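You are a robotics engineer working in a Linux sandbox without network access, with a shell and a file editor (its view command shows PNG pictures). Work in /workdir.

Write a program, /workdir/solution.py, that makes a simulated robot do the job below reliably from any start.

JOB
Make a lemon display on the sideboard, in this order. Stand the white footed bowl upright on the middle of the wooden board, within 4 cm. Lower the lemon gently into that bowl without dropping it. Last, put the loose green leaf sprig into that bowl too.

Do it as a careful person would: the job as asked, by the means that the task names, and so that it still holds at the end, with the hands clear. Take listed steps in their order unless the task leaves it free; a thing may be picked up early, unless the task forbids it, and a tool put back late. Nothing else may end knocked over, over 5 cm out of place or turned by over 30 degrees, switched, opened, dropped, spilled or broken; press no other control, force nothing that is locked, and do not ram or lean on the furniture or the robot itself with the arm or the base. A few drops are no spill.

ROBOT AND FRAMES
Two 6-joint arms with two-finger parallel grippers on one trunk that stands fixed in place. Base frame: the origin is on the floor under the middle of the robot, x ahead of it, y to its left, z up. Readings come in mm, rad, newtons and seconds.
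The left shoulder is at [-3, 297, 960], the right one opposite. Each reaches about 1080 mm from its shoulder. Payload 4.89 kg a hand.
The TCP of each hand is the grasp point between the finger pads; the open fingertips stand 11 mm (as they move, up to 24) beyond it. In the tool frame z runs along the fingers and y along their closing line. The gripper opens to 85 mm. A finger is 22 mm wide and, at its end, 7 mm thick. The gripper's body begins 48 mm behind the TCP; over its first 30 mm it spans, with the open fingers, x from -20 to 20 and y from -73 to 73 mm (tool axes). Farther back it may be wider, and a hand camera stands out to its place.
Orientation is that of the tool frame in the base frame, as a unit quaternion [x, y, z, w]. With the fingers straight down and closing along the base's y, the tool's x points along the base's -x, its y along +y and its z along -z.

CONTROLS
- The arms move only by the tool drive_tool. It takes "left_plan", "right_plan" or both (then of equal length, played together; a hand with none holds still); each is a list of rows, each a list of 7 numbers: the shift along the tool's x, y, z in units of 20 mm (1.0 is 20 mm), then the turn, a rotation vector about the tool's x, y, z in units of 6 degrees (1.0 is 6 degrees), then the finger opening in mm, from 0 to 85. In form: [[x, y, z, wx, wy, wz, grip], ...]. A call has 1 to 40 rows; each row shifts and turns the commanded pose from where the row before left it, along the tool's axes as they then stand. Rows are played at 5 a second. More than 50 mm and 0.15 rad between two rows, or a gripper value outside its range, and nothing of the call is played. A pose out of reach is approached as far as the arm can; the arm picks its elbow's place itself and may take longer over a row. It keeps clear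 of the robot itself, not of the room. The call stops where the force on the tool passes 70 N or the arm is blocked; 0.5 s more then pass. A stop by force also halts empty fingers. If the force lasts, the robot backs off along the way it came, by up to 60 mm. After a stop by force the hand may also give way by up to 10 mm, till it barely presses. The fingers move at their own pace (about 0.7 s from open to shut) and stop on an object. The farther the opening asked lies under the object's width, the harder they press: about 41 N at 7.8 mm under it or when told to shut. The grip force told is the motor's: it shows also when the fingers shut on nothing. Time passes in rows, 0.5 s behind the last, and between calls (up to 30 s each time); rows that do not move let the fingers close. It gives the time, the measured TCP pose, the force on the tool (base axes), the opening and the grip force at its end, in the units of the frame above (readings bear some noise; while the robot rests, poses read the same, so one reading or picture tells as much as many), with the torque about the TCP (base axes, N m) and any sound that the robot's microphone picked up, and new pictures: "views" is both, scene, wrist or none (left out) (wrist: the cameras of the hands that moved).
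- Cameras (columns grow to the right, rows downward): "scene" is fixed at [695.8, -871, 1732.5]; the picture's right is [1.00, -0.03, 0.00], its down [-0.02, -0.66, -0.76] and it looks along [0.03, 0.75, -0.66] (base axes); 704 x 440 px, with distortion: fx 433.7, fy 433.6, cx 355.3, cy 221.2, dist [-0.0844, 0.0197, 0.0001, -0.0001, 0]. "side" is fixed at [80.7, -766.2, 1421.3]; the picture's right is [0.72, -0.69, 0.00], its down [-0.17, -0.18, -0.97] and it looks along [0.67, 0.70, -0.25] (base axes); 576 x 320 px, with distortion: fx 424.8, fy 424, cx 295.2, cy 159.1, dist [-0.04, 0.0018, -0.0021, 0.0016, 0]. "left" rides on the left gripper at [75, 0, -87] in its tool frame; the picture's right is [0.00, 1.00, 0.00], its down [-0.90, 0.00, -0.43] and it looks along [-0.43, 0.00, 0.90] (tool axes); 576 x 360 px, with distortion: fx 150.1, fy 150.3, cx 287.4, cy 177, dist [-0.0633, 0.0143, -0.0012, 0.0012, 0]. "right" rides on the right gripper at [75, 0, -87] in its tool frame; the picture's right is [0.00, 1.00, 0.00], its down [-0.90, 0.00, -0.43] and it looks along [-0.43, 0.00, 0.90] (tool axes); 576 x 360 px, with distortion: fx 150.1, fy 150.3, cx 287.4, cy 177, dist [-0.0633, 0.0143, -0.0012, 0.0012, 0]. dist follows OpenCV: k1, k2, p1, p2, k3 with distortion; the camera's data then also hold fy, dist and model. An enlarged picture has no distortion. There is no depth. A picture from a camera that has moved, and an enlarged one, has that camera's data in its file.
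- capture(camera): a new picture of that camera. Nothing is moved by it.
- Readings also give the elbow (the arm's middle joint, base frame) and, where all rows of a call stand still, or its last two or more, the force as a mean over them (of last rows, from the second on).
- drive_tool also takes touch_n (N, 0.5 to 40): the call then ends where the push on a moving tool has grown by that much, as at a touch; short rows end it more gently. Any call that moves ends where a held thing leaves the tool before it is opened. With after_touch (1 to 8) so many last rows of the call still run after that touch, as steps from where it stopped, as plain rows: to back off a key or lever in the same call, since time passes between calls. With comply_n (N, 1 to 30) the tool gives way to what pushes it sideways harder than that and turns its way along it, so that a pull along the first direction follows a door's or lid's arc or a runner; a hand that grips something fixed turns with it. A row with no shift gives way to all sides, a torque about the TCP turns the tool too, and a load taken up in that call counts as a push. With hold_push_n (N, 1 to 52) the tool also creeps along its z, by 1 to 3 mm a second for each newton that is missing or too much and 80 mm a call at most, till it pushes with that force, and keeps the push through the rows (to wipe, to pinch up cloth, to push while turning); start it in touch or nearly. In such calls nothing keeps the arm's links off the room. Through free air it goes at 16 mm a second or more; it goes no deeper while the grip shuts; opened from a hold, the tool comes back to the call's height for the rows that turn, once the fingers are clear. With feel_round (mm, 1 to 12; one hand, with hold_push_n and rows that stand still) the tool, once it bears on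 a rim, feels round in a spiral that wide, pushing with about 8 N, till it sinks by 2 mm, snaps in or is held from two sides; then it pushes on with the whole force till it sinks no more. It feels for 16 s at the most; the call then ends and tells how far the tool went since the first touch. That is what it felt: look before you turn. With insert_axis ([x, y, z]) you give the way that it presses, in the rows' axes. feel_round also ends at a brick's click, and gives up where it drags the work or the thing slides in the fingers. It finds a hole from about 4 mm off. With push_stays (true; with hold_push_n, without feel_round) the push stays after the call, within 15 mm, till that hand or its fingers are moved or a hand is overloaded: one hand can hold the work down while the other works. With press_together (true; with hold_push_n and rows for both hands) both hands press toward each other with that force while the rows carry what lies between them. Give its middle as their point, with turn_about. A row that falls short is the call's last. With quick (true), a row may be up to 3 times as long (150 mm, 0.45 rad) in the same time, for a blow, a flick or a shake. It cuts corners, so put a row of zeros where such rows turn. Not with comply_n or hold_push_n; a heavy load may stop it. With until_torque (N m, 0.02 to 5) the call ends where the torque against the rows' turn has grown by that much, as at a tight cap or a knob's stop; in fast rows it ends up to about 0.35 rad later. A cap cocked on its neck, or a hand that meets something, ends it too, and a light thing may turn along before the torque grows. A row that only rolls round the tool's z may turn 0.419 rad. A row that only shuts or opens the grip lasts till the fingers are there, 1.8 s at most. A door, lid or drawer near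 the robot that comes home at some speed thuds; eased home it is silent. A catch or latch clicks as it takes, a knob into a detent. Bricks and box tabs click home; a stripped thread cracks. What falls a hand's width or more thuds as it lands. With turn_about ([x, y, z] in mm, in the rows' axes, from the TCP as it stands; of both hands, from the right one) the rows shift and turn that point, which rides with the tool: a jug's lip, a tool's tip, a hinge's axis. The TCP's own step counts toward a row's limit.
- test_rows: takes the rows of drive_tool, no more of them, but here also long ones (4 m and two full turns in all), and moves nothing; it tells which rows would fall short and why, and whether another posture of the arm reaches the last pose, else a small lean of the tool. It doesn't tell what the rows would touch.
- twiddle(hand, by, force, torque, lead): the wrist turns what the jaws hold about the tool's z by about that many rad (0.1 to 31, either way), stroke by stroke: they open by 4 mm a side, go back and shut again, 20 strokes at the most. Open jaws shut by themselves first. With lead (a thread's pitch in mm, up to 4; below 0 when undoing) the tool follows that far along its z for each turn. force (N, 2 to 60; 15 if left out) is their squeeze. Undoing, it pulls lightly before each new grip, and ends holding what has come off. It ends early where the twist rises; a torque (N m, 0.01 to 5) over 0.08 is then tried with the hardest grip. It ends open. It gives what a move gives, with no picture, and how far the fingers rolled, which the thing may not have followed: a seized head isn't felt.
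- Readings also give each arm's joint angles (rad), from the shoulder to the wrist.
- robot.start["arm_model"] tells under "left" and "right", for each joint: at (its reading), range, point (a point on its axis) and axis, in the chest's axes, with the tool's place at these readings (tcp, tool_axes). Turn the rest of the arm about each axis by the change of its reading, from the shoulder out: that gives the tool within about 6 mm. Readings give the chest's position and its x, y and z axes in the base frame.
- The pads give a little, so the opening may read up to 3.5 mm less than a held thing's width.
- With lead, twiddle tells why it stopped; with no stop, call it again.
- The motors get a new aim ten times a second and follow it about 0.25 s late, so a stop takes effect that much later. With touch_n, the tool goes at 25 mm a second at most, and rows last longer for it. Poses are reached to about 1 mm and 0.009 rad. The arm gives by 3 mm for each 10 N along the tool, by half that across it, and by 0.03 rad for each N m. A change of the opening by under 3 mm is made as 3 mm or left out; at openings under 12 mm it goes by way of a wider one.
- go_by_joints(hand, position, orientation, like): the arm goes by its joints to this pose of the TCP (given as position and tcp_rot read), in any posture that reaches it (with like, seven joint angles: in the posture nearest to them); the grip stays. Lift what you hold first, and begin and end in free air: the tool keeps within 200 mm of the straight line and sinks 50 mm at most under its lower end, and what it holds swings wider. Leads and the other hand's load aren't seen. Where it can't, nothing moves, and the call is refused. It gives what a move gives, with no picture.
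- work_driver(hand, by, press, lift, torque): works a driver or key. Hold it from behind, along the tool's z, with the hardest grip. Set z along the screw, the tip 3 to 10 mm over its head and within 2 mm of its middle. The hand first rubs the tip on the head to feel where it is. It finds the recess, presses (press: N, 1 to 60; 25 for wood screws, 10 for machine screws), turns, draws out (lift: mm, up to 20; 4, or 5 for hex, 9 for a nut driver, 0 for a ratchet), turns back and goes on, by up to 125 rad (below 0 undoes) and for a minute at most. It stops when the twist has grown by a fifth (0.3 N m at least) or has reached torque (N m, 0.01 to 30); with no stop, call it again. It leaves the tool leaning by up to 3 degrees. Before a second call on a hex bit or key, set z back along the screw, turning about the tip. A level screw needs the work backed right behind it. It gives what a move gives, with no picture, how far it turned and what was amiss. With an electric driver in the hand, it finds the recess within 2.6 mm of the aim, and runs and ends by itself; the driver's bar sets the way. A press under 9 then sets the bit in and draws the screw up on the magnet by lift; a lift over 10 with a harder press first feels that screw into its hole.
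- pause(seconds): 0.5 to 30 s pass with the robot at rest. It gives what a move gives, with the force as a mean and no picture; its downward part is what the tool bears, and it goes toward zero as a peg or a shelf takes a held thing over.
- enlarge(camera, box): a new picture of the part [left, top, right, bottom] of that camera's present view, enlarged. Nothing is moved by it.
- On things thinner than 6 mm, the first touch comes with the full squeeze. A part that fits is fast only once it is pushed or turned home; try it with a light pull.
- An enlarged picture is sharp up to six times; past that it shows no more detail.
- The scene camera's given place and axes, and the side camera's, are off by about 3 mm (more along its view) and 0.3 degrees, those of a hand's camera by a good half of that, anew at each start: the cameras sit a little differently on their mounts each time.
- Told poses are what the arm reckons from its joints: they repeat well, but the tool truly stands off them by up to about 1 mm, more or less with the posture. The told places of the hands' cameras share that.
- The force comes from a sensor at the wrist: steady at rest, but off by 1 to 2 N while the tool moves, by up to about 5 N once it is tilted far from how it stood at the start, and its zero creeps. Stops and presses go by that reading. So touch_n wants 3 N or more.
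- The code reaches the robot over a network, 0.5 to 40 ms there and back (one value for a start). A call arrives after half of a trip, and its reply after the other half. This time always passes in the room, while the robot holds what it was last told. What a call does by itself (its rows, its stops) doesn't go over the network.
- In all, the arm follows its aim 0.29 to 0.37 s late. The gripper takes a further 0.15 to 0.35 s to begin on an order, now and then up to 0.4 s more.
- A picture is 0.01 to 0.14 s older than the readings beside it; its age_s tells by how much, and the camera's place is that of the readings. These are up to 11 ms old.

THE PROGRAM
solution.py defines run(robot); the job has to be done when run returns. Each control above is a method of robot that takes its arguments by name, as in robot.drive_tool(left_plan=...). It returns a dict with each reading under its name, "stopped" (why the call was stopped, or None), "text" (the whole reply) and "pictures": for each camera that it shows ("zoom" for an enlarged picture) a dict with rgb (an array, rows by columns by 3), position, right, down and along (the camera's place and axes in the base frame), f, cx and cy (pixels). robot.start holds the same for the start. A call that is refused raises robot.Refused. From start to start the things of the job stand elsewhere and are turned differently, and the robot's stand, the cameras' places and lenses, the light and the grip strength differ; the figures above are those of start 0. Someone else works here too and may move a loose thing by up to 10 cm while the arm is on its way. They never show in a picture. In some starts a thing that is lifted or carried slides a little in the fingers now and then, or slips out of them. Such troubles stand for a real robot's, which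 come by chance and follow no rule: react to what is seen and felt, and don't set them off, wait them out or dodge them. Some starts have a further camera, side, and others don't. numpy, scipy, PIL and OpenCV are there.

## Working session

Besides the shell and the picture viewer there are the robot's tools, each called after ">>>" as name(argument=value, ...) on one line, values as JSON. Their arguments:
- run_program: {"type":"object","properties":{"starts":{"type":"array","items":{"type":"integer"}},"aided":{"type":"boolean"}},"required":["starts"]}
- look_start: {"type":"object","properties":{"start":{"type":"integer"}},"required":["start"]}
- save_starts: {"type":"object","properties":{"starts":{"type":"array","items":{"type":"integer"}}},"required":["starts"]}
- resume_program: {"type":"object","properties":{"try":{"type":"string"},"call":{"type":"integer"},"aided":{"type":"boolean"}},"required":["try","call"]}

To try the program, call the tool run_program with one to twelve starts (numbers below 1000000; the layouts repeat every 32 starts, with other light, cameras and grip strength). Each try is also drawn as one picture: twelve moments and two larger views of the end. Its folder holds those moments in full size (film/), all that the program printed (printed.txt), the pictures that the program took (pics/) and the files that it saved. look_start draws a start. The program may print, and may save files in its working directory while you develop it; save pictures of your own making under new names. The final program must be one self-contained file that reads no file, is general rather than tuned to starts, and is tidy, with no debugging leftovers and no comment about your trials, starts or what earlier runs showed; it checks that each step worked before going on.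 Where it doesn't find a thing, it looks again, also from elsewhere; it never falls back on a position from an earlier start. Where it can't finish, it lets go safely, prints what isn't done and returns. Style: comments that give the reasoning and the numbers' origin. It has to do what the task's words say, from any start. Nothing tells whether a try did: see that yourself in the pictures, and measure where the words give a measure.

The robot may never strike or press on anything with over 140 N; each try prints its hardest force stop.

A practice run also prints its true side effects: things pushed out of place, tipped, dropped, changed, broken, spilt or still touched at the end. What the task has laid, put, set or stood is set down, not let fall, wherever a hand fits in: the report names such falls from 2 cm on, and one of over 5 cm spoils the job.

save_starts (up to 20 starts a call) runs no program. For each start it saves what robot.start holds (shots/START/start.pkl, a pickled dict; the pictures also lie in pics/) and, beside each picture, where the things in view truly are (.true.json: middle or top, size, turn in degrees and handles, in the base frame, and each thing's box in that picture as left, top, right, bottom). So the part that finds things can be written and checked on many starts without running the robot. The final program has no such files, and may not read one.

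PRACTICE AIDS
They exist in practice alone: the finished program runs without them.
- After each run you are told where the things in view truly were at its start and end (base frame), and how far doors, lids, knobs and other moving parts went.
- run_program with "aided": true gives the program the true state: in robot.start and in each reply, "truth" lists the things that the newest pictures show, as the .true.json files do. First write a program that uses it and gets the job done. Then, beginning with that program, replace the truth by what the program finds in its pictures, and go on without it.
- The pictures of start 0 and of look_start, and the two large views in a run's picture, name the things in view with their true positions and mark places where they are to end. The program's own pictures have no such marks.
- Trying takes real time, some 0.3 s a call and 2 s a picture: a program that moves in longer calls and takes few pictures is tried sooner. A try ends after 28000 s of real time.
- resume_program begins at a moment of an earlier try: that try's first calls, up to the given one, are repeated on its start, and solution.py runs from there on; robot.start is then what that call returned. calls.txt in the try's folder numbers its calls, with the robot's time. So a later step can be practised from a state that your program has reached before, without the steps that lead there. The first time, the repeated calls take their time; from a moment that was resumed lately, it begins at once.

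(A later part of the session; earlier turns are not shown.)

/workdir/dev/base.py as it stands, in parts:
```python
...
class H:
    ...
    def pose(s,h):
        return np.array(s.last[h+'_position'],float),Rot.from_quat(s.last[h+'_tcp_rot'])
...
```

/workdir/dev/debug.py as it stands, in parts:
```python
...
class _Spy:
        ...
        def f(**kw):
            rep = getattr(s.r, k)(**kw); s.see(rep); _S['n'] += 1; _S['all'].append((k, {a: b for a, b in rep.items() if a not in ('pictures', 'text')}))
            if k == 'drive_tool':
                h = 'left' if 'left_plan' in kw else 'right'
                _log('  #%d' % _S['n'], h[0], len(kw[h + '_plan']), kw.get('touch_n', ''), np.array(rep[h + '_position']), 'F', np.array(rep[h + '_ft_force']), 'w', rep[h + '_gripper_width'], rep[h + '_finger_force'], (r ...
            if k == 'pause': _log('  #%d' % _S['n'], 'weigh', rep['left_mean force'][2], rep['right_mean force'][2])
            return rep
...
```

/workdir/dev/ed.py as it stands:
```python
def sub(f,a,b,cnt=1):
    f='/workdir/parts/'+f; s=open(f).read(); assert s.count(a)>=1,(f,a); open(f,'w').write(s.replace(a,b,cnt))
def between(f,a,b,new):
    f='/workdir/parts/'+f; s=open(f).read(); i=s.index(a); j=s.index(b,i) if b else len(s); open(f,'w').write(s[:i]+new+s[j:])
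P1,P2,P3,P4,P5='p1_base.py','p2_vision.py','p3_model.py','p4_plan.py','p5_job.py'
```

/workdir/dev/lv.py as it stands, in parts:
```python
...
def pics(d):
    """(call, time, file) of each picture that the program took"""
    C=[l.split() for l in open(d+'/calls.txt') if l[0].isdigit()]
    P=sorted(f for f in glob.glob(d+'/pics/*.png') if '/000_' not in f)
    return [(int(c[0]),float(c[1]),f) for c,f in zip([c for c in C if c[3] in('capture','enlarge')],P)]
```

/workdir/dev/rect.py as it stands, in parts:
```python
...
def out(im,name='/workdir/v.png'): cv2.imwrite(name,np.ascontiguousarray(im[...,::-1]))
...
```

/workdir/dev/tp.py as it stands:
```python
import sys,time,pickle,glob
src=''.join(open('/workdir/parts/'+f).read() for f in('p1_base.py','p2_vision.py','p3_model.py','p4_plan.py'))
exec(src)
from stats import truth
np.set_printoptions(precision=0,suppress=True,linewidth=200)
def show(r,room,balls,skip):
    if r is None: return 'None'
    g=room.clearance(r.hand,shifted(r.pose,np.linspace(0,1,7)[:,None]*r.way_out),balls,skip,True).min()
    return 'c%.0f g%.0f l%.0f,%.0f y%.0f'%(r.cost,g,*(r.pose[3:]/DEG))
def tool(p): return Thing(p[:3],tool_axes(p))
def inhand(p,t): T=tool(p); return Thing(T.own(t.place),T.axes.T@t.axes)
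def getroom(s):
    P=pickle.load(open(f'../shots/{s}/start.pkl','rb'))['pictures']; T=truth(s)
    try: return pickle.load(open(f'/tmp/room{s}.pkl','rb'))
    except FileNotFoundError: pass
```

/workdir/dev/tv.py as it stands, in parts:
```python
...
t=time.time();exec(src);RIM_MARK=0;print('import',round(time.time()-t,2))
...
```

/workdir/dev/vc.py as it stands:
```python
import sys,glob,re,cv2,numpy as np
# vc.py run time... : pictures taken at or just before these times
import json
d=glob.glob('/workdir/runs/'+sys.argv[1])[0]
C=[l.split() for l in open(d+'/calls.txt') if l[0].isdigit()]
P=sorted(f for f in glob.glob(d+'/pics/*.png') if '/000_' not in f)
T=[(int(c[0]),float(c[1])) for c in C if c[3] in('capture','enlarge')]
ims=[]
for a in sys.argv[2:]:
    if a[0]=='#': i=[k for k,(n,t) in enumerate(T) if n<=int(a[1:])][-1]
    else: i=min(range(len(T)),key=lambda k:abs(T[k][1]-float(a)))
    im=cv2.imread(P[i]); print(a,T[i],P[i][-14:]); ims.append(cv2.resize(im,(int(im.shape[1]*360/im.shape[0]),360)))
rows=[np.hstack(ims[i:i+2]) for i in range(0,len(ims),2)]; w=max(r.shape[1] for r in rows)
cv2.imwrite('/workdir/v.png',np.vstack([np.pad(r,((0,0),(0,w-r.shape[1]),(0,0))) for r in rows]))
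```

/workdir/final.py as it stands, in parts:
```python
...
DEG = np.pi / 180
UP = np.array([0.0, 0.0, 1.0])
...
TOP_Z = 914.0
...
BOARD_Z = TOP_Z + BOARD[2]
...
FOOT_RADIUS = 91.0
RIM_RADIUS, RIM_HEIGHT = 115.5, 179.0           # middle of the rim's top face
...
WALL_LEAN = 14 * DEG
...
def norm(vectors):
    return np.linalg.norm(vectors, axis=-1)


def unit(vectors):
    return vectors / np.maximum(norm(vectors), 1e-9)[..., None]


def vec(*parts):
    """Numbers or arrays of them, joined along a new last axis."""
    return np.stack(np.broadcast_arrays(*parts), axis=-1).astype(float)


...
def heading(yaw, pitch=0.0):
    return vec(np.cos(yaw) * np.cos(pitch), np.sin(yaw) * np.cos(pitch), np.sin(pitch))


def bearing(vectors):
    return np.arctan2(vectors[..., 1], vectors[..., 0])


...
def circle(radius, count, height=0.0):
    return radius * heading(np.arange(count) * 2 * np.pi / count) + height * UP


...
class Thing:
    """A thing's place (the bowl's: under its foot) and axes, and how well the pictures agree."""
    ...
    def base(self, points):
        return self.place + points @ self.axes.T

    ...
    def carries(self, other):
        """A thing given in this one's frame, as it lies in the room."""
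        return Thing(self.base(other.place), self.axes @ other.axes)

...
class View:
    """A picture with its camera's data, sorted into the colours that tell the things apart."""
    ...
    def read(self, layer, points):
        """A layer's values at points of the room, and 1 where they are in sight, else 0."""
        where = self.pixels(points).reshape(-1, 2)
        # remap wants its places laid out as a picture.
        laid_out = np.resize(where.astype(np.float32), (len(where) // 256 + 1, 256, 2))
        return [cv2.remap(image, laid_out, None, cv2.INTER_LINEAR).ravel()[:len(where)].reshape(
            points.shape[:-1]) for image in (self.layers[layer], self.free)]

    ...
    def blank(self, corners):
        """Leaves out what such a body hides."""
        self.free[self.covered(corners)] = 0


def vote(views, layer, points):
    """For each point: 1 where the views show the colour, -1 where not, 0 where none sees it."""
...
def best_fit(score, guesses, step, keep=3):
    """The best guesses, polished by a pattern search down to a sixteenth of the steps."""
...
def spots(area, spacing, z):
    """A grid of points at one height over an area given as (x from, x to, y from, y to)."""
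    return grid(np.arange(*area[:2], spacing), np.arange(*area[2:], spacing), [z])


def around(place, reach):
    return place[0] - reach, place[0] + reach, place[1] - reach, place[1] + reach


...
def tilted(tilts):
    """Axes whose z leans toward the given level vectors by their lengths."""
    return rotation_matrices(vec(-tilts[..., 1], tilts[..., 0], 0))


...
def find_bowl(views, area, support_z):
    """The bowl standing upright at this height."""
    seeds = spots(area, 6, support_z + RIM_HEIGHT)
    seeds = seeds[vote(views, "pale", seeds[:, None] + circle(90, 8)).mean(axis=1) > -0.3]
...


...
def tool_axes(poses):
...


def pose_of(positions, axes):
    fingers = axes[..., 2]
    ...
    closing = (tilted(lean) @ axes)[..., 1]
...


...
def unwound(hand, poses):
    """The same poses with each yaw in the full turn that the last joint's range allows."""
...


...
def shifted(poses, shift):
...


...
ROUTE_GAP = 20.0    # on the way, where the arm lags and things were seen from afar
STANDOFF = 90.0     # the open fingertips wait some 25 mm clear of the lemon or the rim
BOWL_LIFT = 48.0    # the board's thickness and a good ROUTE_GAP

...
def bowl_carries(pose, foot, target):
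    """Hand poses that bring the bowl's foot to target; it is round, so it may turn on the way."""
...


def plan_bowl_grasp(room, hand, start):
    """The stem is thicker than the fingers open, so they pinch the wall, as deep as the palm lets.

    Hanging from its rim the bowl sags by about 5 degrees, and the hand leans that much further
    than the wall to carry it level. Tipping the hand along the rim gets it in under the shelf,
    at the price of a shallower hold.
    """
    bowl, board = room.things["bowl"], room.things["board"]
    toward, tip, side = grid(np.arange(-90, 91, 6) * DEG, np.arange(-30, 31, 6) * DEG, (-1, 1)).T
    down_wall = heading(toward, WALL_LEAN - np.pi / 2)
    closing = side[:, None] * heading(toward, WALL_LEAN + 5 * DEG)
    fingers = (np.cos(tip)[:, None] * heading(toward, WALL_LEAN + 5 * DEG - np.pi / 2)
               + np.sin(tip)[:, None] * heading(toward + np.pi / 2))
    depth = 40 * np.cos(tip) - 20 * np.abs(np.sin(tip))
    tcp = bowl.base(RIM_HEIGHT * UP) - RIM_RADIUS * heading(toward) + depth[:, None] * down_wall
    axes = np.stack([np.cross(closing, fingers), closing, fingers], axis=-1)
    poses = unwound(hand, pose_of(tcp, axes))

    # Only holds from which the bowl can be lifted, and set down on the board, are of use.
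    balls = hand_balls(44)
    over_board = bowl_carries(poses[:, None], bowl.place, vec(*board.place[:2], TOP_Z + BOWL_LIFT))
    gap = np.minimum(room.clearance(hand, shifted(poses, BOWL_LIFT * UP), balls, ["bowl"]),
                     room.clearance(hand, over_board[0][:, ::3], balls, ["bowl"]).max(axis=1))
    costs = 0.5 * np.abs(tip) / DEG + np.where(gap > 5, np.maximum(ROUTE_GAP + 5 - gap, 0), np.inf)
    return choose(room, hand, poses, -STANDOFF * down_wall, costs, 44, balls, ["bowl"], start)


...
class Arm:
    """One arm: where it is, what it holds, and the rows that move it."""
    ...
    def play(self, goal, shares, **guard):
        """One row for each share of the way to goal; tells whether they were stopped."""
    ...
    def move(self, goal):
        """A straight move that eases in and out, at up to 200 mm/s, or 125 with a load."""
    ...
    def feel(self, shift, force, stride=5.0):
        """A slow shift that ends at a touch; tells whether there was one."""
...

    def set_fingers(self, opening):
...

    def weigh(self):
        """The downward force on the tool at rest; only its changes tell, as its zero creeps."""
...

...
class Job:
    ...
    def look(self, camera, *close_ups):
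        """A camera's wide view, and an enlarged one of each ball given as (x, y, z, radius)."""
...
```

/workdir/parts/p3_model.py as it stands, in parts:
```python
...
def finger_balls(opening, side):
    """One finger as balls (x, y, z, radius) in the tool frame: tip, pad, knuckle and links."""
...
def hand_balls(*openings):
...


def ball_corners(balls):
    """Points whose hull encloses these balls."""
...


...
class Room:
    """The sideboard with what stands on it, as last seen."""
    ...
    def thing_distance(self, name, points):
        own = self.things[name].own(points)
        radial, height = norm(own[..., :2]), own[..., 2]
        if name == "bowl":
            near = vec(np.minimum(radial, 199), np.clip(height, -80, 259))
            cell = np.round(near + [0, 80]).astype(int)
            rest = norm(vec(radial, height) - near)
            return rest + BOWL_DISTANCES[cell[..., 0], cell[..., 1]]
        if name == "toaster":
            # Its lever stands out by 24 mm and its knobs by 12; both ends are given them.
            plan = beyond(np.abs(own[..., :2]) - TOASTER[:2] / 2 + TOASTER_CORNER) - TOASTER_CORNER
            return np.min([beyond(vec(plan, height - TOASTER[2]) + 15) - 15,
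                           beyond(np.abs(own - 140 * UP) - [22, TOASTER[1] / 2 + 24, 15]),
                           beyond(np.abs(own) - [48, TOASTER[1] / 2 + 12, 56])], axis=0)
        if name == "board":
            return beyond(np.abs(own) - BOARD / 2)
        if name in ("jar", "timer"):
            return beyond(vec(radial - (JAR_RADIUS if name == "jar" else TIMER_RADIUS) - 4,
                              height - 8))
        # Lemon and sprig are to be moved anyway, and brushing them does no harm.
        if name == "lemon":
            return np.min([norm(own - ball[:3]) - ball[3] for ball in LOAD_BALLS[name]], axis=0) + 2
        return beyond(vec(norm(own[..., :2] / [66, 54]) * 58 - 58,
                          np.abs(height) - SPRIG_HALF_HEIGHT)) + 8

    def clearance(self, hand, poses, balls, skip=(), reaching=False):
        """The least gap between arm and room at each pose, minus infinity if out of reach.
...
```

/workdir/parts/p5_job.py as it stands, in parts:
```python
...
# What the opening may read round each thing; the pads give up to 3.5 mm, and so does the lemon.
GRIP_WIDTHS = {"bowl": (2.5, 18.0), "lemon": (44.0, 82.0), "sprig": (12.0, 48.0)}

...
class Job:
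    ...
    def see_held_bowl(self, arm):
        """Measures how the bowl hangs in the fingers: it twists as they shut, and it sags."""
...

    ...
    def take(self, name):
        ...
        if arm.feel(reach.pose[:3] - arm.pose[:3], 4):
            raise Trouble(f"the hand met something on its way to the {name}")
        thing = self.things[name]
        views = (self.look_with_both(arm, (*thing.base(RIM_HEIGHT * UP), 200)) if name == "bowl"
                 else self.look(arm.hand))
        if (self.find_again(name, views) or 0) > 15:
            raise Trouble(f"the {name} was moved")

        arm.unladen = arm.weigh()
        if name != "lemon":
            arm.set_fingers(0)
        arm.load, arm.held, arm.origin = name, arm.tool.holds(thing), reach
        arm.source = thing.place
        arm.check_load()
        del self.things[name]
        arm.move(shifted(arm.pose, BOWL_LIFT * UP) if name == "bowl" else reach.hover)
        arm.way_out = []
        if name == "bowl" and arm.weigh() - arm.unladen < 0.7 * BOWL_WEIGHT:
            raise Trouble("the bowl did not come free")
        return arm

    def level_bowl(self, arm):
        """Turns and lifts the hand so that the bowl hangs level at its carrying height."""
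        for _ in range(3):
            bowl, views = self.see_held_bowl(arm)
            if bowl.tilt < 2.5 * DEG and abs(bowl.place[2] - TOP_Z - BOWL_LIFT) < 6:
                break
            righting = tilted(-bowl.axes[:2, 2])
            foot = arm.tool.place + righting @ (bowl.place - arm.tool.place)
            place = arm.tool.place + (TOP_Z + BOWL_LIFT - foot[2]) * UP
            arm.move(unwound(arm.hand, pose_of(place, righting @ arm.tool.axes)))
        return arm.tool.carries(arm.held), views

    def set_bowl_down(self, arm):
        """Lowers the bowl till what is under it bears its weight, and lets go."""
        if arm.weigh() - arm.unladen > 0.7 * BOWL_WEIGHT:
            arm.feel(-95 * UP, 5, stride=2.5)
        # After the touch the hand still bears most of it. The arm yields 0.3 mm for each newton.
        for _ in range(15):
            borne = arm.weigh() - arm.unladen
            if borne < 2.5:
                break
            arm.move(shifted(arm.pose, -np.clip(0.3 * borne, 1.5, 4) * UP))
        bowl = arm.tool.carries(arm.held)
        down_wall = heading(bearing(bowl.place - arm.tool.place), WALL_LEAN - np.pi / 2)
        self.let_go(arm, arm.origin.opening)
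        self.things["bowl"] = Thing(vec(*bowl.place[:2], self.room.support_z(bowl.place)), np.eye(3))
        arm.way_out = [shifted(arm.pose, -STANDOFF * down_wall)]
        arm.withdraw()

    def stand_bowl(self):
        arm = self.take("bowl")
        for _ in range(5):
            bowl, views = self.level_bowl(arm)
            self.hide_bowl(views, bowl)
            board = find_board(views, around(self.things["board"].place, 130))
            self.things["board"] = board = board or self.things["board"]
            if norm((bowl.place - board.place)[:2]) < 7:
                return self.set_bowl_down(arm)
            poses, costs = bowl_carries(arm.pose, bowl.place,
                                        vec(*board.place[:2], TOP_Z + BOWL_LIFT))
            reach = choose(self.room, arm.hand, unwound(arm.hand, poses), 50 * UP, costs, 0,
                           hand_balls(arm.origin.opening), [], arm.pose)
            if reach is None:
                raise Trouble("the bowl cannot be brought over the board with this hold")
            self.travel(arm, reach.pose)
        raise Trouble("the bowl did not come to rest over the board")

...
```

```bash
cd /workdir && awk '$1>140 && $1<215' runs/015_start26/log.txt | grep -v " plan \| room \| find [ls]\| board \| l " | cut -c1-125 | head -36;  grep "hsprig\|lowered" runs/015_start{26,23,28}/log.txt | cut -d: -f2 | cut -c1-150; grep -B8 -A1 "lowering sprig" runs/015_start26/log.txt | grep "#" | cut -c1-100 | head -8
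```

```text
140.6   #91 weigh -0.06 0.12
142.0   #92 r 1  [ 716. -124. 1076.] F [3. 4. 2.] w 7.6 21.3  
144.0   #93 r 5  [ 716. -126. 1123.] F [  0.   0. -13.] w 10.1 20.9  
145.1   #94 weigh -0.17 -13.07
145.1 held [740. -36. 982.] m0.64 err [-4. -5.  3.] tilt 2.6/2 | guess [749. -25. 984.] m1.00 err [3. 2. 5.] tilt 0.5/2 t1.4
149.0   #98 r 3  [ 716. -125. 1098.] F [  0.   0. -12.] w 21.3 16.6  
149.0 TROUBLE the bowl is not in the fingers
150.4   #99 r 1  [ 717. -126. 1099.] F [-0. -3. -4.] w 45.1 1.6  
155.3   #100 r 17  [ 603. -380. 1370.] F [ 0. -0.  2.] w 85.1 0.1  
156.4   #101 r 2  [ 600. -381. 1370.] F [ 0. -1.  1.] w 85.1 0.0  
156.4 find bowl [740. -45. 936.] m0.57 err [-3. -4.  0.] tilt 0.0/0 t3.9
169.7   #108 r 14  [ 701. -167. 1163.] F [0. 0. 0.] w 44.0 0.0  
169.7 find bowl [740. -41. 936.] m0.82 err [-4.  0.  0.] tilt 0.0/0 t0.1
171.3   #110 r 2  [ 700. -163. 1163.] F [ 0. -0. -0.] w 44.0 0.0  
175.8   #111 r 19 4 [ 708. -141. 1076.] F [0. 0. 0.] w 44.0 0.1  
175.8 find bowl [742. -46. 936.] m0.61 err [-1. -5.  0.] tilt 0.0/0 t0.2
177.4   #115 weigh -0.15 0.02
178.8   #116 r 1  [ 707. -140. 1076.] F [2. 4. 1.] w 6.4 21.7  
180.7   #117 r 5  [ 707. -142. 1123.] F [  1.   0. -13.] w 8.7 20.8  
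181.8   #118 weigh -0.26 -13.01
181.8 held [729. -49. 984.] m0.63 err [-3. -5.  3.] tilt 1.3/1 | guess [740. -41. 985.] m1.00 err [5. 0. 4.] tilt 0.9/1 t1.2
184.6   #122 r 3  [ 706. -142. 1099.] F [  0.   0. -13.] w 10.4 20.8  
184.6 held [729. -48. 960.] m0.64 err [-4. -5.  3.] tilt 1.0/1 | guess [730. -47. 962.] m1.00 err [-4. -5.  5.] tilt 0.1/1 t1
189.3   #126 r 8  [ 771.  -52. 1103.] F [  0.   0. -13.] w 12.0 19.9  
189.3 held [796.  41. 960.] m0.63 err [-2. -4.  1.] tilt 1.7/2 | guess [794.  42. 964.] m1.00 err [-4. -3.  5.] tilt 0.8/2 t1
192.4   #130 weigh -0.14 -12.8
195.5   #131 r 40 5 [ 771.  -52. 1078.] F [  1.   0. -12.] w 10.1 20.2 stopped in row 13 (right hand): TOUCH 
196.6   #132 weigh -0.18 -12.72
197.7   #133 r 2  [ 771.  -52. 1077.] F [ 1. -1. -6.] w 10.1 20.7  
198.8   #134 weigh -0.18 -5.6
199.8   #135 r 2  [ 772.  -52. 1077.] F [ 0. -0.  0.] w 10.1 20.3  
200.9   #136 weigh -0.14 0.61
204.7   #137 r 1  [ 769.  -56. 1076.] F [1. 0. 0.] w 44.0 0.1  
209.2   #138 r 19 8 [ 766.  -72. 1160.] F [ 0. -0. -0.] w 44.0 0.1  
210.0   #139 r 1  [ 766.  -72. 1160.] F [ 0. -0. -0.] w 44.0 0.0  
214.2   #140 r 18  [ 600. -379. 1370.] F [1. 0. 1.] w 85.1 0.2  
277.0 lowered short 4.9
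330.6 hsprig [ 781.   16. 1161.] m1.00 err [2. 1. 3.] | guess [ 783.   15. 1160.] m1.00 err [4. 0. 2.] swing [-5. -2. -1.] tilt 14 17 t0.8
338.6 lowered short 23.3
343.1 hsprig None | guess [ 786.   11. 1161.] m1.00 err [3. 4. 4.] swing None tilt None 28 t0.7
349.8 lowered short 17.2
354.4 hsprig None | guess [ 787.   11. 1161.] m1.00 err [3. 5. 7.] swing None tilt None 31 t0.7
362.2 lowered short 15.7
145.7 lowered short 4.1
204.2 hsprig [ 768.  -42. 1172.] m1.00 err [-0.  5.  8.] | guess [ 768.  -45. 1166.] m1.00 err [0. 2. 2.] swing [ 1. -3. -0.] tilt 32 26 t0.8
212.4 lowered short 14.2
217.3 hsprig [ 774.  -46. 1166.] m1.00 err [-1.  2.  6.] | guess [ 774.  -45. 1165.] m1.00 err [-1.  3.  5.] swing [1. 3. 1.] tilt 25 22 t0.8
225.6 lowered short 16.4
230.3 hsprig [ 770.  -46. 1165.] m1.00 err [-0.  5.  8.] | guess [ 769.  -47. 1166.] m1.00 err [-1.  4.  9.] swing [-0. -4. -0.] tilt 32 27 t0.7
238.2 lowered short 16.5
131.1 lowered short 4.7
184.4 hsprig [ 731.   83. 1173.] m1.00 err [3. 1. 1.] | guess [ 731.   83. 1173.] m1.00 err [3. 1. 1.] swing [2. 2. 0.] tilt 40 40 t0.7
192.5 lowered short 13.5
197.4 hsprig [ 729.   84. 1166.] m1.00 err [3. 0. 0.] | guess [ 729.   85. 1167.] m1.00 err [3. 1. 1.] swing [0. 0. 0.] tilt 35 35 t0.7
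203.8 lowered short 15.6
309.4   #189 l 2  [ 685.  339. 1031.] F [ 0. -0. -0.] w 52.1 0.1  
314.0   #190 l 20 4 [684. 339. 939.] F [0. 0. 0.] w 52.1 0.1  
315.8   #192 weigh 0.16 1.18
317.2   #193 l 1  [684. 339. 939.] F [ 0. -0.  0.] w 34.4 21.1  
319.3   #194 l 7  [ 685.  338. 1030.] F [ 0. -0. -0.] w 34.4 21.8  
324.3   #195 l 6  [ 706.  300. 1092.] F [ 0.  0. -0.] w 34.4 21.7  
327.3   #196 l 12  [ 688.  169. 1188.] F [ 0.  0. -0.] w 34.4 22.0  
330.6   #197 l 13  [ 748.    4. 1181.] F [-0.  0. -0.] w 34.4 21.7  
```

```bash
cd /workdir && sed -n 12,16p runs/015_start26/calls.txt && cat > dev/exp1.py <<'E'

def run(robot):
    np.set_printoptions(precision=0, suppress=True)
    arm = Arm(robot, 'right') if 'right_position' in robot.start else None
    arm.opening = 44.
    home = arm.pose.copy()
    def st():
        r = robot.capture(camera='scene'); b = [t for t in r['truth'] if 'bowl' in t['name']][0]
        return '%.0f/t%d/z%d' % (arm.width, b['tilt'], b['centre'][2] - 1005)
    for dz, roll in ((0, 0), (6, 0), (-8, 0), (-16, 0), (0, -5), (0, -12)):
        ax = tool_axes(home)
        inward = np.sign(ax[:, 1] @ np.array([1, .5, 0])) * ax[:, 1]
        p = pose_of(home[:3] + dz * ax[:, 2], ax)
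        arm.move(unwound('right', p)); arm.set_fingers(0); o = ['%.1f' % arm.width]
        g = arm.pose.copy()
        T = tilted(-roll * DEG * unit(inward[:2]))
        up = unwound('right', pose_of(g[:3] + (48 - 3.4 * roll) * UP, T @ tool_axes(g)))
        arm.play(up, np.arange(1, 11) / 10); o.append(st())
        for k in range(4):
            arm.play(shifted(arm.pose, 20 * UP), [.25, .75, 1, 1, .75, .25, 0, 0]); arm.weigh(); o.append(st())
        o.append('F%.0f %.0f' % (arm.squeeze, arm.weigh()))
        arm.play(g, np.arange(1, 16) / 15); arm.set_fingers(44); o.append(st())
        print(dz, roll, *o)
E
cat final.py dev/exp1.py > solution.py
```

```text
12 25.2 s capture
13 25.4 s enlarge
14 26.7 s pause
15 28.2 s drive_tool
16 30.1 s drive_tool
```

>>> resume_program(try="015_start26", call=14, aided=true)

```text
start 26: the program ran to its end; ended at 184 s after 120 calls; force stops 0; side effects: pressed on book shelf with the arm or base; picture: runs/016_start26/film.png
truly, at the start (base frame, mm): footed bowl middle [952.0, -337.0, 1005.0], turned 82.0 degrees; chopping board top [794.0, 45.0, 936.0], turned 85.0 degrees; lemon middle [644.0, 568.0, 943.0], turned 41.0 degrees; leaf sprig middle [717.0, 350.0, 921.0], turned -172.0 degrees
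truly, at the end (base frame, mm): footed bowl middle [941.0, -329.0, 1005.0], turned 94.0 degrees; chopping board top [794.0, 45.0, 936.0], turned 85.0 degrees; lemon middle [644.0, 568.0, 943.0], turned 41.0 degrees; leaf sprig middle [717.0, 350.0, 921.0], turned -172.0 degrees; right sideboard drawer middle [797.0, -200.0, 733.0], slid to 0.0 (shut 0.0, open 330.0); lid middle [1021.0, -10.0, 1081.0], turned 0.0 degrees; glass storage jar middle [1021.0, -10.0, 996.0], turned 0.0 degrees
truly, parts that move: right sideboard drawer slides from 0 (shut) to 330 (open) mm: 0 at the start, 0 to 0 on the way, 0 at the end
0 0 7.3 10/t1/z43 14/t4/z40 16/t5/z36 27/t15/z20 20/t12/z17 F17 10 44/t0/z0
6 0 9.2 9/t1/z31 9/t0/z33 9/t0/z33 9/t0/z33 9/t0/z33 F22 12 44/t0/z0
-8 0 7.3 22/t14/z19 17/t12/z16 17/t12/z16 17/t11/z16 16/t11/z15 F18 6 45/t0/z0
-16 0 6.4 9/t3/z41 11/t4/z38 14/t6/z35 21/t11/z25 12/t9/z13 F19 7 44/t0/z0
0 -5 7.3 7/t6/z43 7/t6/z42 7/t6/z42 7/t6/z42 7/t6/z42 F22 12 44/t0/z0
0 -12 5.6 6/t12/z27 6/t13/z26 6/t16/z21 6/t15/z20 6/t16/z22 F21 13 44/t0/z0
```

```bash
cd /workdir && cat > dev/exp1.py <<'E'

def run(robot):
    arm = Arm(robot, 'right'); arm.opening = 44.
    arm.move(shifted(arm.pose, -90 * arm.tool.axes[:, 2]))
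    def tr():
        r = robot.capture(camera='scene'); return [t for t in r['truth'] if 'bowl' in t['name']][0]
    job = Job(robot); job.arms['right'] = arm
    for depth, pre, carry in ((40, 5, 0), (46, 5, 0), (40, 0, 0), (40, 10, 0), (40, 5, 6), (46, 0, 0), (46, 10, 0), (40, 15, 0), (40, -5, 0)):
        o = []
        for az in (48, 55, 62, 69, 76):
            b = tr(); bowl = find_bowl(job.look('right'), around(b['centre'], 30), BOARD_Z)
            toward = az * DEG + (b['yaw'] - 100) * DEG * 0
            down = heading(toward, WALL_LEAN - np.pi / 2); closing = heading(toward, WALL_LEAN + pre * DEG); fingers = heading(toward, WALL_LEAN + pre * DEG - np.pi / 2)
            tcp = bowl.base(RIM_HEIGHT * UP) - RIM_RADIUS * heading(toward) + depth * down
            p = unwound('right', pose_of(tcp, np.stack([np.cross(closing, fingers), closing, fingers], -1)))
            arm.move(shifted(p, -90 * down)); arm.move(shifted(p, -15 * down)); hit = arm.feel(15 * down, 6)
            g0 = arm.pose.copy(); arm.set_fingers(0); w0 = arm.width; g = arm.pose.copy()
            T = tilted(carry * DEG * heading(toward)[:2])
            arm.play(unwound('right', pose_of(g[:3] + (40 + 3.4 * carry) * UP, T @ tool_axes(g))), np.arange(1, 7) / 6)
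            for k in range(3):
                arm.play(shifted(arm.pose, 20 * UP), [.25, .75, 1, 1, .75, .25, 0, 0] * 2 + [0] * 5)
                if arm.width > 18: break
            b2 = tr(); o.append('%s%.1f>%.0f/t%d/z%d' % ('*' * hit, w0, arm.width, b2['tilt'], b2['centre'][2] - 1027))
            back = shifted(g0, np.r_[np.array([770, 0]) - b2['centre'][:2], 0] * 0)
            arm.play(back, np.arange(1, 11) / 10); arm.set_fingers(44); arm.move(shifted(back, -90 * down))
        print(depth, pre, carry, *o, '|', b['centre'][:2], b['yaw'], flush=True)
        if np.hypot(b['centre'][0] - 794, b['centre'][1] - 45) > 0:
            # bring it back to the middle of the board
            b = tr(); bowl = find_bowl(job.look('right'), around(b['centre'], 30), BOARD_Z)
            tcp = bowl.base(RIM_HEIGHT * UP) - RIM_RADIUS * heading(toward) + 40 * down; p[:3] = tcp
            arm.move(shifted(p, -90 * down)); arm.move(p); arm.set_fingers(0)
            d = np.r_[np.array([805, 70]) - b['centre'][:2], 0]
            arm.move(shifted(p, 6 * UP + d)); arm.move(shifted(p, d)); arm.set_fingers(44); arm.move(shifted(p, d - 90 * down))
E
cat final.py dev/exp1.py > solution.py
```

```text
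(no output)
```

>>> resume_program(try="015_start26", call=136, aided=true)

```text
start 26: the program ran to its end; ended at 1615 s after 701 calls; force stops 0; side effects: none; picture: runs/017_start26/film.png
truly, at the start (base frame, mm): footed bowl middle [952.0, -337.0, 1005.0], turned 82.0 degrees; chopping board top [794.0, 45.0, 936.0], turned 85.0 degrees; lemon middle [644.0, 568.0, 943.0], turned 41.0 degrees; leaf sprig middle [717.0, 350.0, 921.0], turned -172.0 degrees
truly, at the end (base frame, mm): footed bowl middle [796.0, 71.0, 1027.0], turned -10.0 degrees; chopping board top [794.0, 45.0, 936.0], turned 85.0 degrees; lemon middle [644.0, 568.0, 943.0], turned 41.0 degrees; leaf sprig middle [717.0, 350.0, 921.0], turned -172.0 degrees; wooden board middle [794.0, 45.0, 925.0], turned 85.0 degrees; lid middle [1021.0, -10.0, 1081.0], turned 0.0 degrees; glass storage jar middle [1021.0, -10.0, 996.0], turned 0.0 degrees; dial middle [1050.0, 150.0, 962.0], turned to 0.0 degrees (shut 0.0, open 355.0); kitchen timer middle [1050.0, 150.0, 931.0], turned 0.0 degrees
truly, parts that move: right sideboard drawer slides from 0 (shut) to 330 (open) mm: 0 at the start, 0 to 0 on the way, 0 at the end; dial turns from 0 (shut) to 355 (open) degrees: 0 at the start, 0 to 0 on the way, 0 at the end
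40 5 0 5.6>13/t5/z28 5.6>11/t4/z33 5.6>9/t3/z33 5.3>9/t2/z35 5.6>10/t3/z35 | [747.0, 56.0] 133.0
46 5 0 6.7>6/t1/z37 8.1>6/t2/z37 8.4>7/t2/z36 8.4>7/t2/z37 9.2>8/t1/z37 | [774.0, 65.0] 157.0
40 0 0 5.3>8/t7/z26 7.3>8/t7/z27 7.3>8/t7/z27 7.6>7/t6/z28 7.6>7/t5/z30 | [758.0, 63.0] -176.0
40 10 0 10.1>16/t6/z9 7.6>16/t7/z10 7.3>16/t7/z10 7.3>16/t7/z10 7.6>17/t7/z10 | [773.0, 84.0] -149.0
40 5 6 5.6>8/t7/z46 5.3>8/t8/z46 5.3>8/t7/z46 5.3>8/t7/z47 5.6>8/t8/z46 | [766.0, 69.0] -124.0
46 0 0 7.3>6/t6/z28 8.7>6/t6/z28 9.5>6/t6/z28 9.2>6/t6/z29 9.5>7/t5/z29 | [767.0, 53.0] -99.0
46 10 0 6.4>8/t3/z42 6.4>7/t4/z44 7.3>8/t4/z46 7.3>8/t4/z46 9.5>30/t12/z16 | [773.0, 68.0] -76.0
40 15 0 15.1>20/t7/z10 12.9>21/t7/z10 13.2>34/t12/z17 14.0>22/t9/z12 13.7>32/t12/z17 | [768.0, 79.0] -47.0
40 -5 0 8.7>8/t12/z17 10.4>8/t12/z18 10.9>8/t11/z18 11.2>7/t11/z19 11.2>8/t11/z19 | [766.0, 62.0] -21.0
```

```bash
cd /workdir && python3 - <<'E'
s=open('dev/exp1.py').read()
a=s.index('    for depth, pre, carry in'); b=s.index('\n',a)
s=s[:a]+'    for depth, pre, carry, tip in ((43, 5, 0, 0), (49, 5, 0, 0), (53, 5, 0, 0), (46, 3, 0, 0), (46, 5, 0, 12), (46, 5, 0, -24), (46, 1, 0, 12), (46, 1, 0, -24), (46, 5, 5, 24), (46, 5, 0, 6)):'+s[b:]
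s=s.replace("for az in (48, 55, 62, 69, 76):","for az in (48, 57, 66, 75):")
s=s.replace("""            tcp = bowl.base(RIM_HEIGHT * UP) - RIM_RADIUS * heading(toward) + depth * down
""","""            fingers = np.cos(tip * DEG) * fingers + np.sin(tip * DEG) * heading(toward + np.pi / 2)
            tcp = bowl.base(RIM_HEIGHT * UP) - RIM_RADIUS * heading(toward) + (depth * np.cos(tip * DEG) - 20 * abs(np.sin(tip * DEG))) * down
""")
s=s.replace("print(depth, pre, carry, *o,","print(depth, pre, carry, tip, *o,").replace("+ 40 * down; p[:3] = tcp","+ 28 * down; p[:3] = tcp").replace(" '|', b['centre'][:2], b['yaw'],","")
open('dev/exp1.py','w').write(s)
E
cat final.py dev/exp1.py > solution.py
```

```text
(no output)
```

>>> resume_program(try="015_start26", call=136, aided=true)

```text
start 26: the program crashed; ended at 1349 s after 552 calls; force stops 0; side effects: none; picture: runs/018_start26/film.png
truly, at the start (base frame, mm): footed bowl middle [952.0, -337.0, 1005.0], turned 82.0 degrees; chopping board top [794.0, 45.0, 936.0], turned 85.0 degrees; lemon middle [644.0, 568.0, 943.0], turned 41.0 degrees; leaf sprig middle [717.0, 350.0, 921.0], turned -172.0 degrees
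truly, at the end (base frame, mm): footed bowl middle [800.0, 57.0, 1027.0], turned -146.0 degrees; lemon middle [644.0, 568.0, 943.0], turned 41.0 degrees; leaf sprig middle [717.0, 350.0, 921.0], turned -172.0 degrees; wooden board middle [794.0, 45.0, 925.0], turned 85.0 degrees; lid middle [1021.0, -10.0, 1081.0], turned 0.0 degrees; glass storage jar middle [1021.0, -10.0, 996.0], turned 0.0 degrees; dial middle [1050.0, 150.0, 962.0], turned to 0.0 degrees (shut 0.0, open 355.0); kitchen timer middle [1050.0, 150.0, 931.0], turned 0.0 degrees
truly, parts that move: dial turns from 0 (shut) to 355 (open) degrees: 0 at the start, 0 to 0 on the way, 0 at the end; right sideboard drawer slides from 0 (shut) to 330 (open) mm: 0 at the start, 0 to 0 on the way, 0 at the end
43 5 0 0 5.9>7/t1/z36 5.9>7/t1/z38 5.9>7/t0/z39 7.6>7/t1/z40
49 5 0 0 6.7>7/t1/z35 8.1>7/t1/z35 9.2>9/t1/z36 *9.2>9/t0/z39
53 5 0 0 *8.4>8/t1/z38 *9.2>9/t1/z38 *8.4>9/t0/z38 *6.7>7/t1/z37
46 3 0 0 6.7>6/t3/z33 8.7>6/t3/z35 10.1>9/t2/z35 9.5>9/t2/z36
46 5 0 12 8.4>11/t2/z34 6.7>7/t2/z35 6.7>10/t2/z33 9.2>11/t3/z33
46 5 0 -24 6.4>16/t10/z14 6.4>18/t11/z19 8.7>12/t6/z27 9.5>13/t6/z28
46 1 0 12 5.6>8/t6/z28 8.1>11/t6/z28 8.7>10/t8/z25 5.9>8/t5/z29
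46 1 0 -24 6.4>12/t9/z22 5.6>13/t11/z19 7.6>10/t9/z23 8.4>12/t10/z20
Traceback (most recent call last):
  File "solution.py", line 1455, in run
    arm.move(shifted(p, -90 * down)); arm.move(shifted(p, -15 * down)); hit = arm.feel(15 * down, 6)
                                      ~~~~~~~~^^^^^^^^^^^^^^^^^^^^^^^^
  File "solution.py", line 1022, in move
    raise Trouble(f"the {self.hand} arm was held up")
<run_path>.Trouble: the right arm was held up
```

```bash
cd /workdir/dev && cat > /tmp/o.py <<'E'
import sys; sys.path.insert(0,'/workdir/dev')
from tp import *
def load(f):
    fr,T=pickle.load(open(f,'rb')); room=Room(); room.front=fr; room.things.update({k:Thing(*v) for k,v in T.items()}); return room
start=np.array([600,-380,1370,30*DEG,18*DEG,0]); seen={}
for d in sorted(glob.glob('../runs/01[345]_start*')): seen[int(d.split('start')[1])]=d
for s,d in sorted(seen.items()):
    room=load(sorted(glob.glob(d+'/room*.pkl'))[0]); o=[]
    for dx in (0,50,100):
        b=room.things['bowl']; b0=b.place.copy(); b.place=b0+[min(dx,room.front+550-125-b0[0]),0,0]
        r=plan_bowl_grasp(room,'right',start)
        if r:
            to=bearing(b.place-r.pose[:3]); f=tool_axes(r.pose)[:,2]
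            o.append('sb%.0f to%.0f tip%.0f c%.0f'%(b.place[0]-room.front,to/DEG,np.arcsin(f@heading(to+np.pi/2))/DEG,r.cost))
        else: o.append('sb%.0f None'%(b.place[0]-room.front))
        b.place=b0
    if b0[0]-room.front>250: print(s,' | '.join(o))
E
python3 /tmp/o.py
```

```text
1 sb362 to-18 tip0 c5 | sb412 to-42 tip30 c20 | sb425 to-36 tip30 c29
7 sb259 to60 tip0 c3 | sb309 to42 tip0 c3 | sb359 to18 tip0 c4
18 sb307 to48 tip-0 c4 | sb357 to24 tip0 c4 | sb407 to48 tip-30 c19
23 sb316 to42 tip0 c4 | sb366 to12 tip0 c4 | sb416 to-36 tip30 c20
25 sb349 to24 tip0 c4 | sb399 to36 tip-24 c16 | sb425 to36 tip-30 c29
26 sb343 to30 tip0 c4 | sb393 to42 tip-24 c16 | sb425 to36 tip-30 c29
27 sb254 to48 tip-0 c3 | sb304 to48 tip-0 c4 | sb354 to24 tip0 c4
28 sb380 to18 tip-12 c11 | sb425 to36 tip-30 c29 | sb425 to36 tip-30 c29
29 sb335 to36 tip-0 c4 | sb385 to30 tip-18 c13 | sb425 to36 tip-30 c29
```

```bash
cd /workdir/dev && python3 - <<'E'
from ed import *
sub(P4,'depth = 40 * np.cos(tip)','depth = 41 * np.cos(tip)')
sub(P4,'costs = 0.5 * np.abs(tip) / DEG +','costs = np.abs(tip) / DEG +')
sub(P5,'"bowl": (2.5, 18.0)','"bowl": (2.5, 42.0)')
sub(P5,'''        arm.unladen = arm.weigh()
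        if name != "lemon":''','''        if name == "bowl":
            # The last few mm, till the palm meets the rim, steady it best against its own leverage.
            arm.feel(-12 * unit(reach.way_out), 4, stride=1.5)
        arm.unladen = arm.weigh()
        if name != "lemon":''')
sub(P5,'''        arm.move(shifted(arm.pose, BOWL_LIFT * UP) if name == "bowl" else reach.hover)
''','''        arm.move(shifted(arm.pose, (CARRY_Z - thing.place[2]) * UP) if name == "bowl"
                 else reach.hover)
''')
sub(P4,'''BOWL_LIFT = 48.0    # the board's thickness and a good ROUTE_GAP''','''CARRY_Z = BOARD_Z + ROUTE_GAP + 6   # of the bowl's foot: low, so that a slip does no harm''')
sub(P4,'vec(*board.place[:2], TOP_Z + BOWL_LIFT))\n    gap = np.minimum(room.clearance(hand, shifted(poses, BOWL_LIFT * UP), balls, ["bowl"]),','vec(*board.place[:2], CARRY_Z))\n    lifted = shifted(poses, (CARRY_Z - bowl.place[2]) * UP)\n    gap = np.minimum(room.clearance(hand, lifted, balls, ["bowl"]),')
between(P5,'    def level_bowl(self, arm):','    def set_bowl_down','''    def level_bowl(self, arm):
        """Turns and lifts the hand so that the bowl hangs level at its carrying height.

        A bowl that pries the fingers apart is left as it hangs: tilted, it has less leverage.
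        """
        for _ in range(3):
            bowl, views = self.see_held_bowl(arm)
            aslant = bowl.tilt > 3 * DEG and arm.width < 11
            righting = tilted(-bowl.axes[:2, 2] * aslant)
            foot = arm.tool.place + (bowl.base(circle(FOOT_RADIUS, 12)) - arm.tool.place) @ righting.T
            rise = CARRY_Z - foot[:, 2].min()
            goal = unwound(arm.hand, pose_of(arm.tool.place + rise * UP, righting @ arm.tool.axes))
            clear = self.room.clearance(arm.hand, goal, hand_balls(arm.width)) > 8
            if not clear or not aslant and abs(rise) < 8:
                break
            arm.move(goal)
        return arm.tool.carries(arm.held), views

''')
sub(P5,'''        for _ in range(15):
            borne = arm.weigh() - arm.unladen
            if borne < 2.5:
                break
            arm.move(shifted(arm.pose, -np.clip(0.3 * borne, 1.5, 4) * UP))''','''        # A tilted bowl first rolls down from the edge of its foot, which takes more such steps.
        for _ in range(25):
            borne = arm.weigh() - arm.unladen
            if borne < 2.5:
                break
            arm.move(shifted(arm.pose, -np.clip(0.3 * borne, 2, 4) * UP))''')
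sub(P5,'''            if norm((bowl.place - board.place)[:2]) < 7:
                return self.set_bowl_down(arm)
            poses, costs = bowl_carries(arm.pose, bowl.place,
                                        vec(*board.place[:2], TOP_Z + BOWL_LIFT))''','''            # As it is set down its foot swings in under the level at which it is held.
            foot = vec(*bowl.base(130 * UP)[:2], bowl.place[2] - FOOT_RADIUS * np.sin(bowl.tilt))
            if norm((foot - board.place)[:2]) < 7:
                return self.set_bowl_down(arm)
            poses, costs = bowl_carries(arm.pose, foot, vec(*board.place[:2], CARRY_Z))''')
E
grep -n BOWL_LIFT ../parts/*; python3 vc.py 015_start1 177.3 177.45 177.6; grep -n "177.[0-9]" ../runs/015_start1/calls.txt
```

```text
177.3 (88, 177.6) /109_right.png
177.45 (88, 177.6) /109_right.png
177.6 (88, 177.6) /109_right.png
87:87 177.6 s drive_tool
88:88 177.6 s capture
89:89 177.7 s capture
90:90 177.8 s enlarge
177:177 372.9 s enlarge
```

```bash
cd /workdir/dev && grep -n "123.[3-9]" ../runs/015_start20/calls.txt | tr '\n' ' '; python3 - <<'E'
import sys; sys.path.insert(0,'.')
from lv import *
rows=[]
for d,t in(('../runs/015_start1',177.55),('../runs/015_start20',123.45)):
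    P=[p for p in pics(d) if p[1]>=t][:3]; print(P)
    ims=[cv2.imread(p[2]) for p in P]; rows.append(np.hstack([cv2.resize(i,(int(i.shape[1]*320/i.shape[0]),320)) for i in (ims[0],ims[2])]))
w=max(r.shape[1] for r in rows)
cv2.imwrite('/workdir/v.png',np.vstack([np.pad(r,((0,0),(0,w-r.shape[1]),(0,0))) for r in rows]))
E
```

```text
64:64 123.5 s drive_tool 65:65 123.5 s capture 66:66 123.6 s capture 67:67 123.7 s enlarge import 0.59
[(88, 177.6, '../runs/015_start1/pics/109_right.png'), (89, 177.7, '../runs/015_start1/pics/110_left.png'), (90, 177.8, '../runs/015_start1/pics/111_zoom.png')]
[(65, 123.5, '../runs/015_start20/pics/082_left.png'), (66, 123.6, '../runs/015_start20/pics/083_right.png'), (67, 123.7, '../runs/015_start20/pics/084_zoom.png')]
```

View /workdir/v.png

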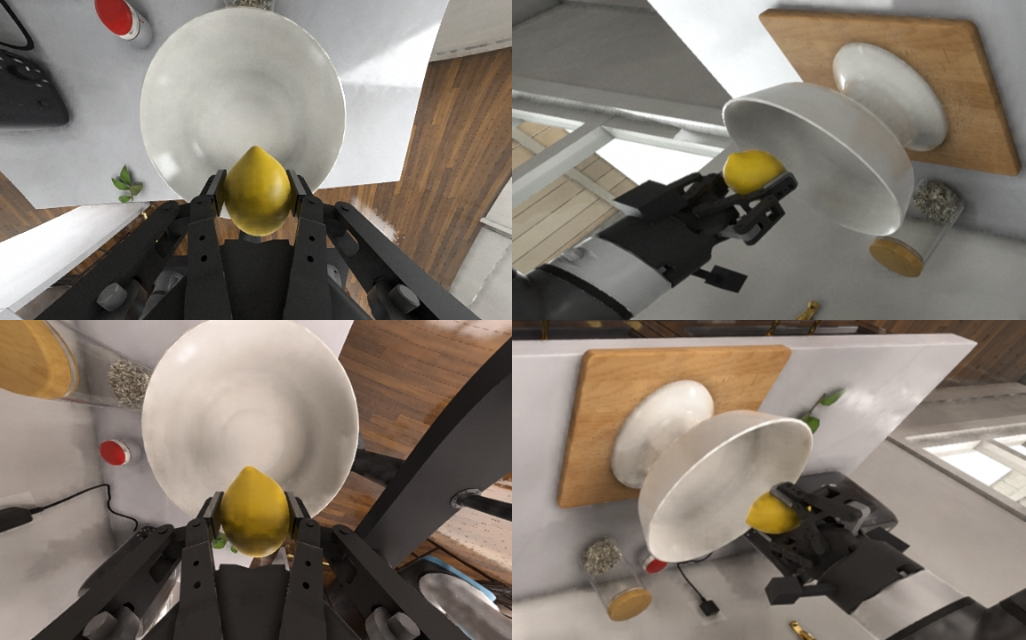

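```bash
cd /workdir/dev && cat >> lv.py <<'E'
def groups(d):
    """each run of looks without a move between: views, truth, time, widths"""
    A=pickle.load(open(d+'/all.pkl','rb')); P={n:f for n,t,f in pics(d)}; W={'left':85,'right':85}; T={}; out=[]; cur=[]
    for n,(k,r) in enumerate(A+[('end',{})],1):
        if k in('capture','enlarge'):
            T.update({t['name']:t for t in r.get('truth') or []}); cur.append(P[n])
        else:
            if cur: out.append(dict(files=cur,T=dict(T),W=dict(W),n=n-1,d=d)); cur=[]
            for h in W: W[h]=min(r.get(h+'_gripper_width',W[h]),85)
    return out
def gviews(g):
    V=[]
    for f in g['files']:
        c=R.load(f[:-4]); z='zoom' in f; v=View(c,wide.cast if z else None); v.rgb=c['rgb']; v.name=f
        if not z:
            wide=v; h=f[:-4].split('_')[-1]; y=v.axes[0]; x=-.9025*v.axes[1]-.4307*v.axes[2]; T=np.stack([x,y,np.cross(x,y)],1); tool=Thing(v.eye-T@[75,0,-87],T)
        if h!='scene':
            for sd in(1,-1): v.blank(tool.base(ball_corners(finger_balls(g['W'][h],sd))))
        V.append(v)
    return V
E
cat > /tmp/r.py <<'E'
import sys,os; os.environ['OMP_NUM_THREADS']='1'; os.environ['OPENBLAS_NUM_THREADS']='1'; sys.path.insert(0,'/workdir/dev')
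from lv import *
from multiprocessing import Pool
cv2.setNumThreads(1)
ring=circle(1.0,60)
def mk(views,kind):
    def score(fits):
        points=fits[:,None,:3]+RIM_RADIUS*ring; tangent=np.cross(UP,ring); total,weights=0.,1e-3
        for view in views:
            size=np.maximum(5.5,2/view.weight(points))[...,None]; sight=unit(points-view.eye)
            off=size*unit(np.cross(tangent,sight)); al=np.cross(off,sight)
            light,seen=view.read('light',np.stack([points,points-off,points+off,points-al,points+al]))
            seen=seen[:3].min(0); dd=light[0]-light[1:]
            ridge=np.clip(dd[:2]/.07,-1,1).mean(0)
            a,b=np.abs(dd[:2]).sum(0),np.abs(dd[2:]).sum(0)
            edge=(a-b)/(a+b+kind[1])
            m=kind[0]*edge+(1-kind[0])*ridge
            weight=view.weight(fits[:,:3]); total=total+weight*np.mean(seen*m,1); weights=weights+weight*np.maximum(seen.mean(1),.6*seen.any(1))
        return total/weights
    return score
K=[(0,.05),(1,.05),(.5,.05),(.5,.02),(.7,.03)]
def one(g):
    b=g['T'].get('footed bowl')
    if not b or b['tilt']>0 or b['centre'][2] not in(1005,1027): return
    V=gviews(g); c=np.array(b['centre'])+88*UP
    if max(v.read('light',c+RIM_RADIUS*ring)[1].mean() for v in V)<.5: return
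    survey=len(V)>=4; o=[]
    S=spots((600,1100,-600,600) if survey else around(c,130),6,c[2]); S=S[vote(V,'pale',S[:,None]+circle(90,8)).mean(1)>-.3]
    near=norm((S-c)[:,:2])<14; far=norm((S-c)[:,:2])>35
    for k in K:
        sc=mk(V,k); f,m=best_fit(sc,S[near],(3,3,0)); f2,m2=best_fit(sc,S[far],(1.5,1.5,0))
        o.append((m,m2,norm((f-c)[:2]) if f is not None else 99))
    return g['d'][8:],g['n'],len(V),o
G=[g for d in sorted(glob.glob('../runs/01[45]_start*')) for g in groups(d)[:16]]
with Pool(os.cpu_count()) as p: Rr=[r for r in p.map(one,G,1) if r]
pickle.dump(Rr,open('/tmp/rim.pkl','wb')); A=np.array([r[3] for r in Rr]); print(len(A),os.cpu_count()); np.set_printoptions(precision=2,suppress=True)
for i,k in enumerate(K): print(k,'true',np.percentile(A[:,i,0],[0,2,10,50]),'false',np.percentile(A[:,i,1],[50,90,98,100]),'margin',np.percentile(A[:,i,0]-A[:,i,1],[0,2,10,50]),'err',np.percentile(A[:,i,2],[50,90,100]))
for j in np.argsort(A[:,2,0])[:8]: print(Rr[j][:3],A[j,[0,1,2],:2].ravel())
E
time python3 /tmp/r.py
```

```text
import 0.48
166 2
(0, 0.05) true [0.22 0.31 0.42 0.62] false [0.19 0.25 0.28 0.33] margin [0.01 0.14 0.22 0.42] err [ 4.98  7.57 11.94]
(1, 0.05) true [0.25 0.3  0.4  0.62] false [0.27 0.32 0.4  0.68] margin [-0.02  0.07  0.17  0.34] err [ 4.28  8.4  15.48]
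(0.5, 0.05) true [0.22 0.32 0.4  0.6 ] false [0.2  0.24 0.28 0.59] margin [0.   0.12 0.24 0.4 ] err [ 4.62  7.16 11.39]
(0.5, 0.02) true [0.24 0.34 0.41 0.63] false [0.21 0.26 0.29 0.61] margin [0.   0.13 0.25 0.4 ] err [ 4.63  7.12 11.56]
(0.7, 0.03) true [0.24 0.34 0.41 0.63] false [0.22 0.28 0.33 0.59] margin [0.04 0.1  0.23 0.39] err [ 4.54  7.08 12.7 ]
('014_start2', 12, 3) [0.22 0.2  0.3  0.22 0.22 0.21]
('014_start11', 14, 3) [0.28 0.17 0.25 0.18 0.25 0.16]
('015_start26', 13, 3) [0.32 0.16 0.3  0.32 0.28 0.15]
('015_start13', 11, 2) [0.36 0.23 0.27 0.26 0.31 0.19]
('015_start23', 15, 3) [0.33 0.18 0.36 0.29 0.33 0.17]
('015_start21', 12, 3) [0.39 0.18 0.39 0.24 0.35 0.2 ]
('015_start1', 90, 3) [0.31 0.14 0.49 0.12 0.35 0.11]
('015_start27', 12, 3) [0.36 0.15 0.45 0.22 0.35 0.13]
real	9m22.471s
user	16m11.841s
sys	2m14.866s
```

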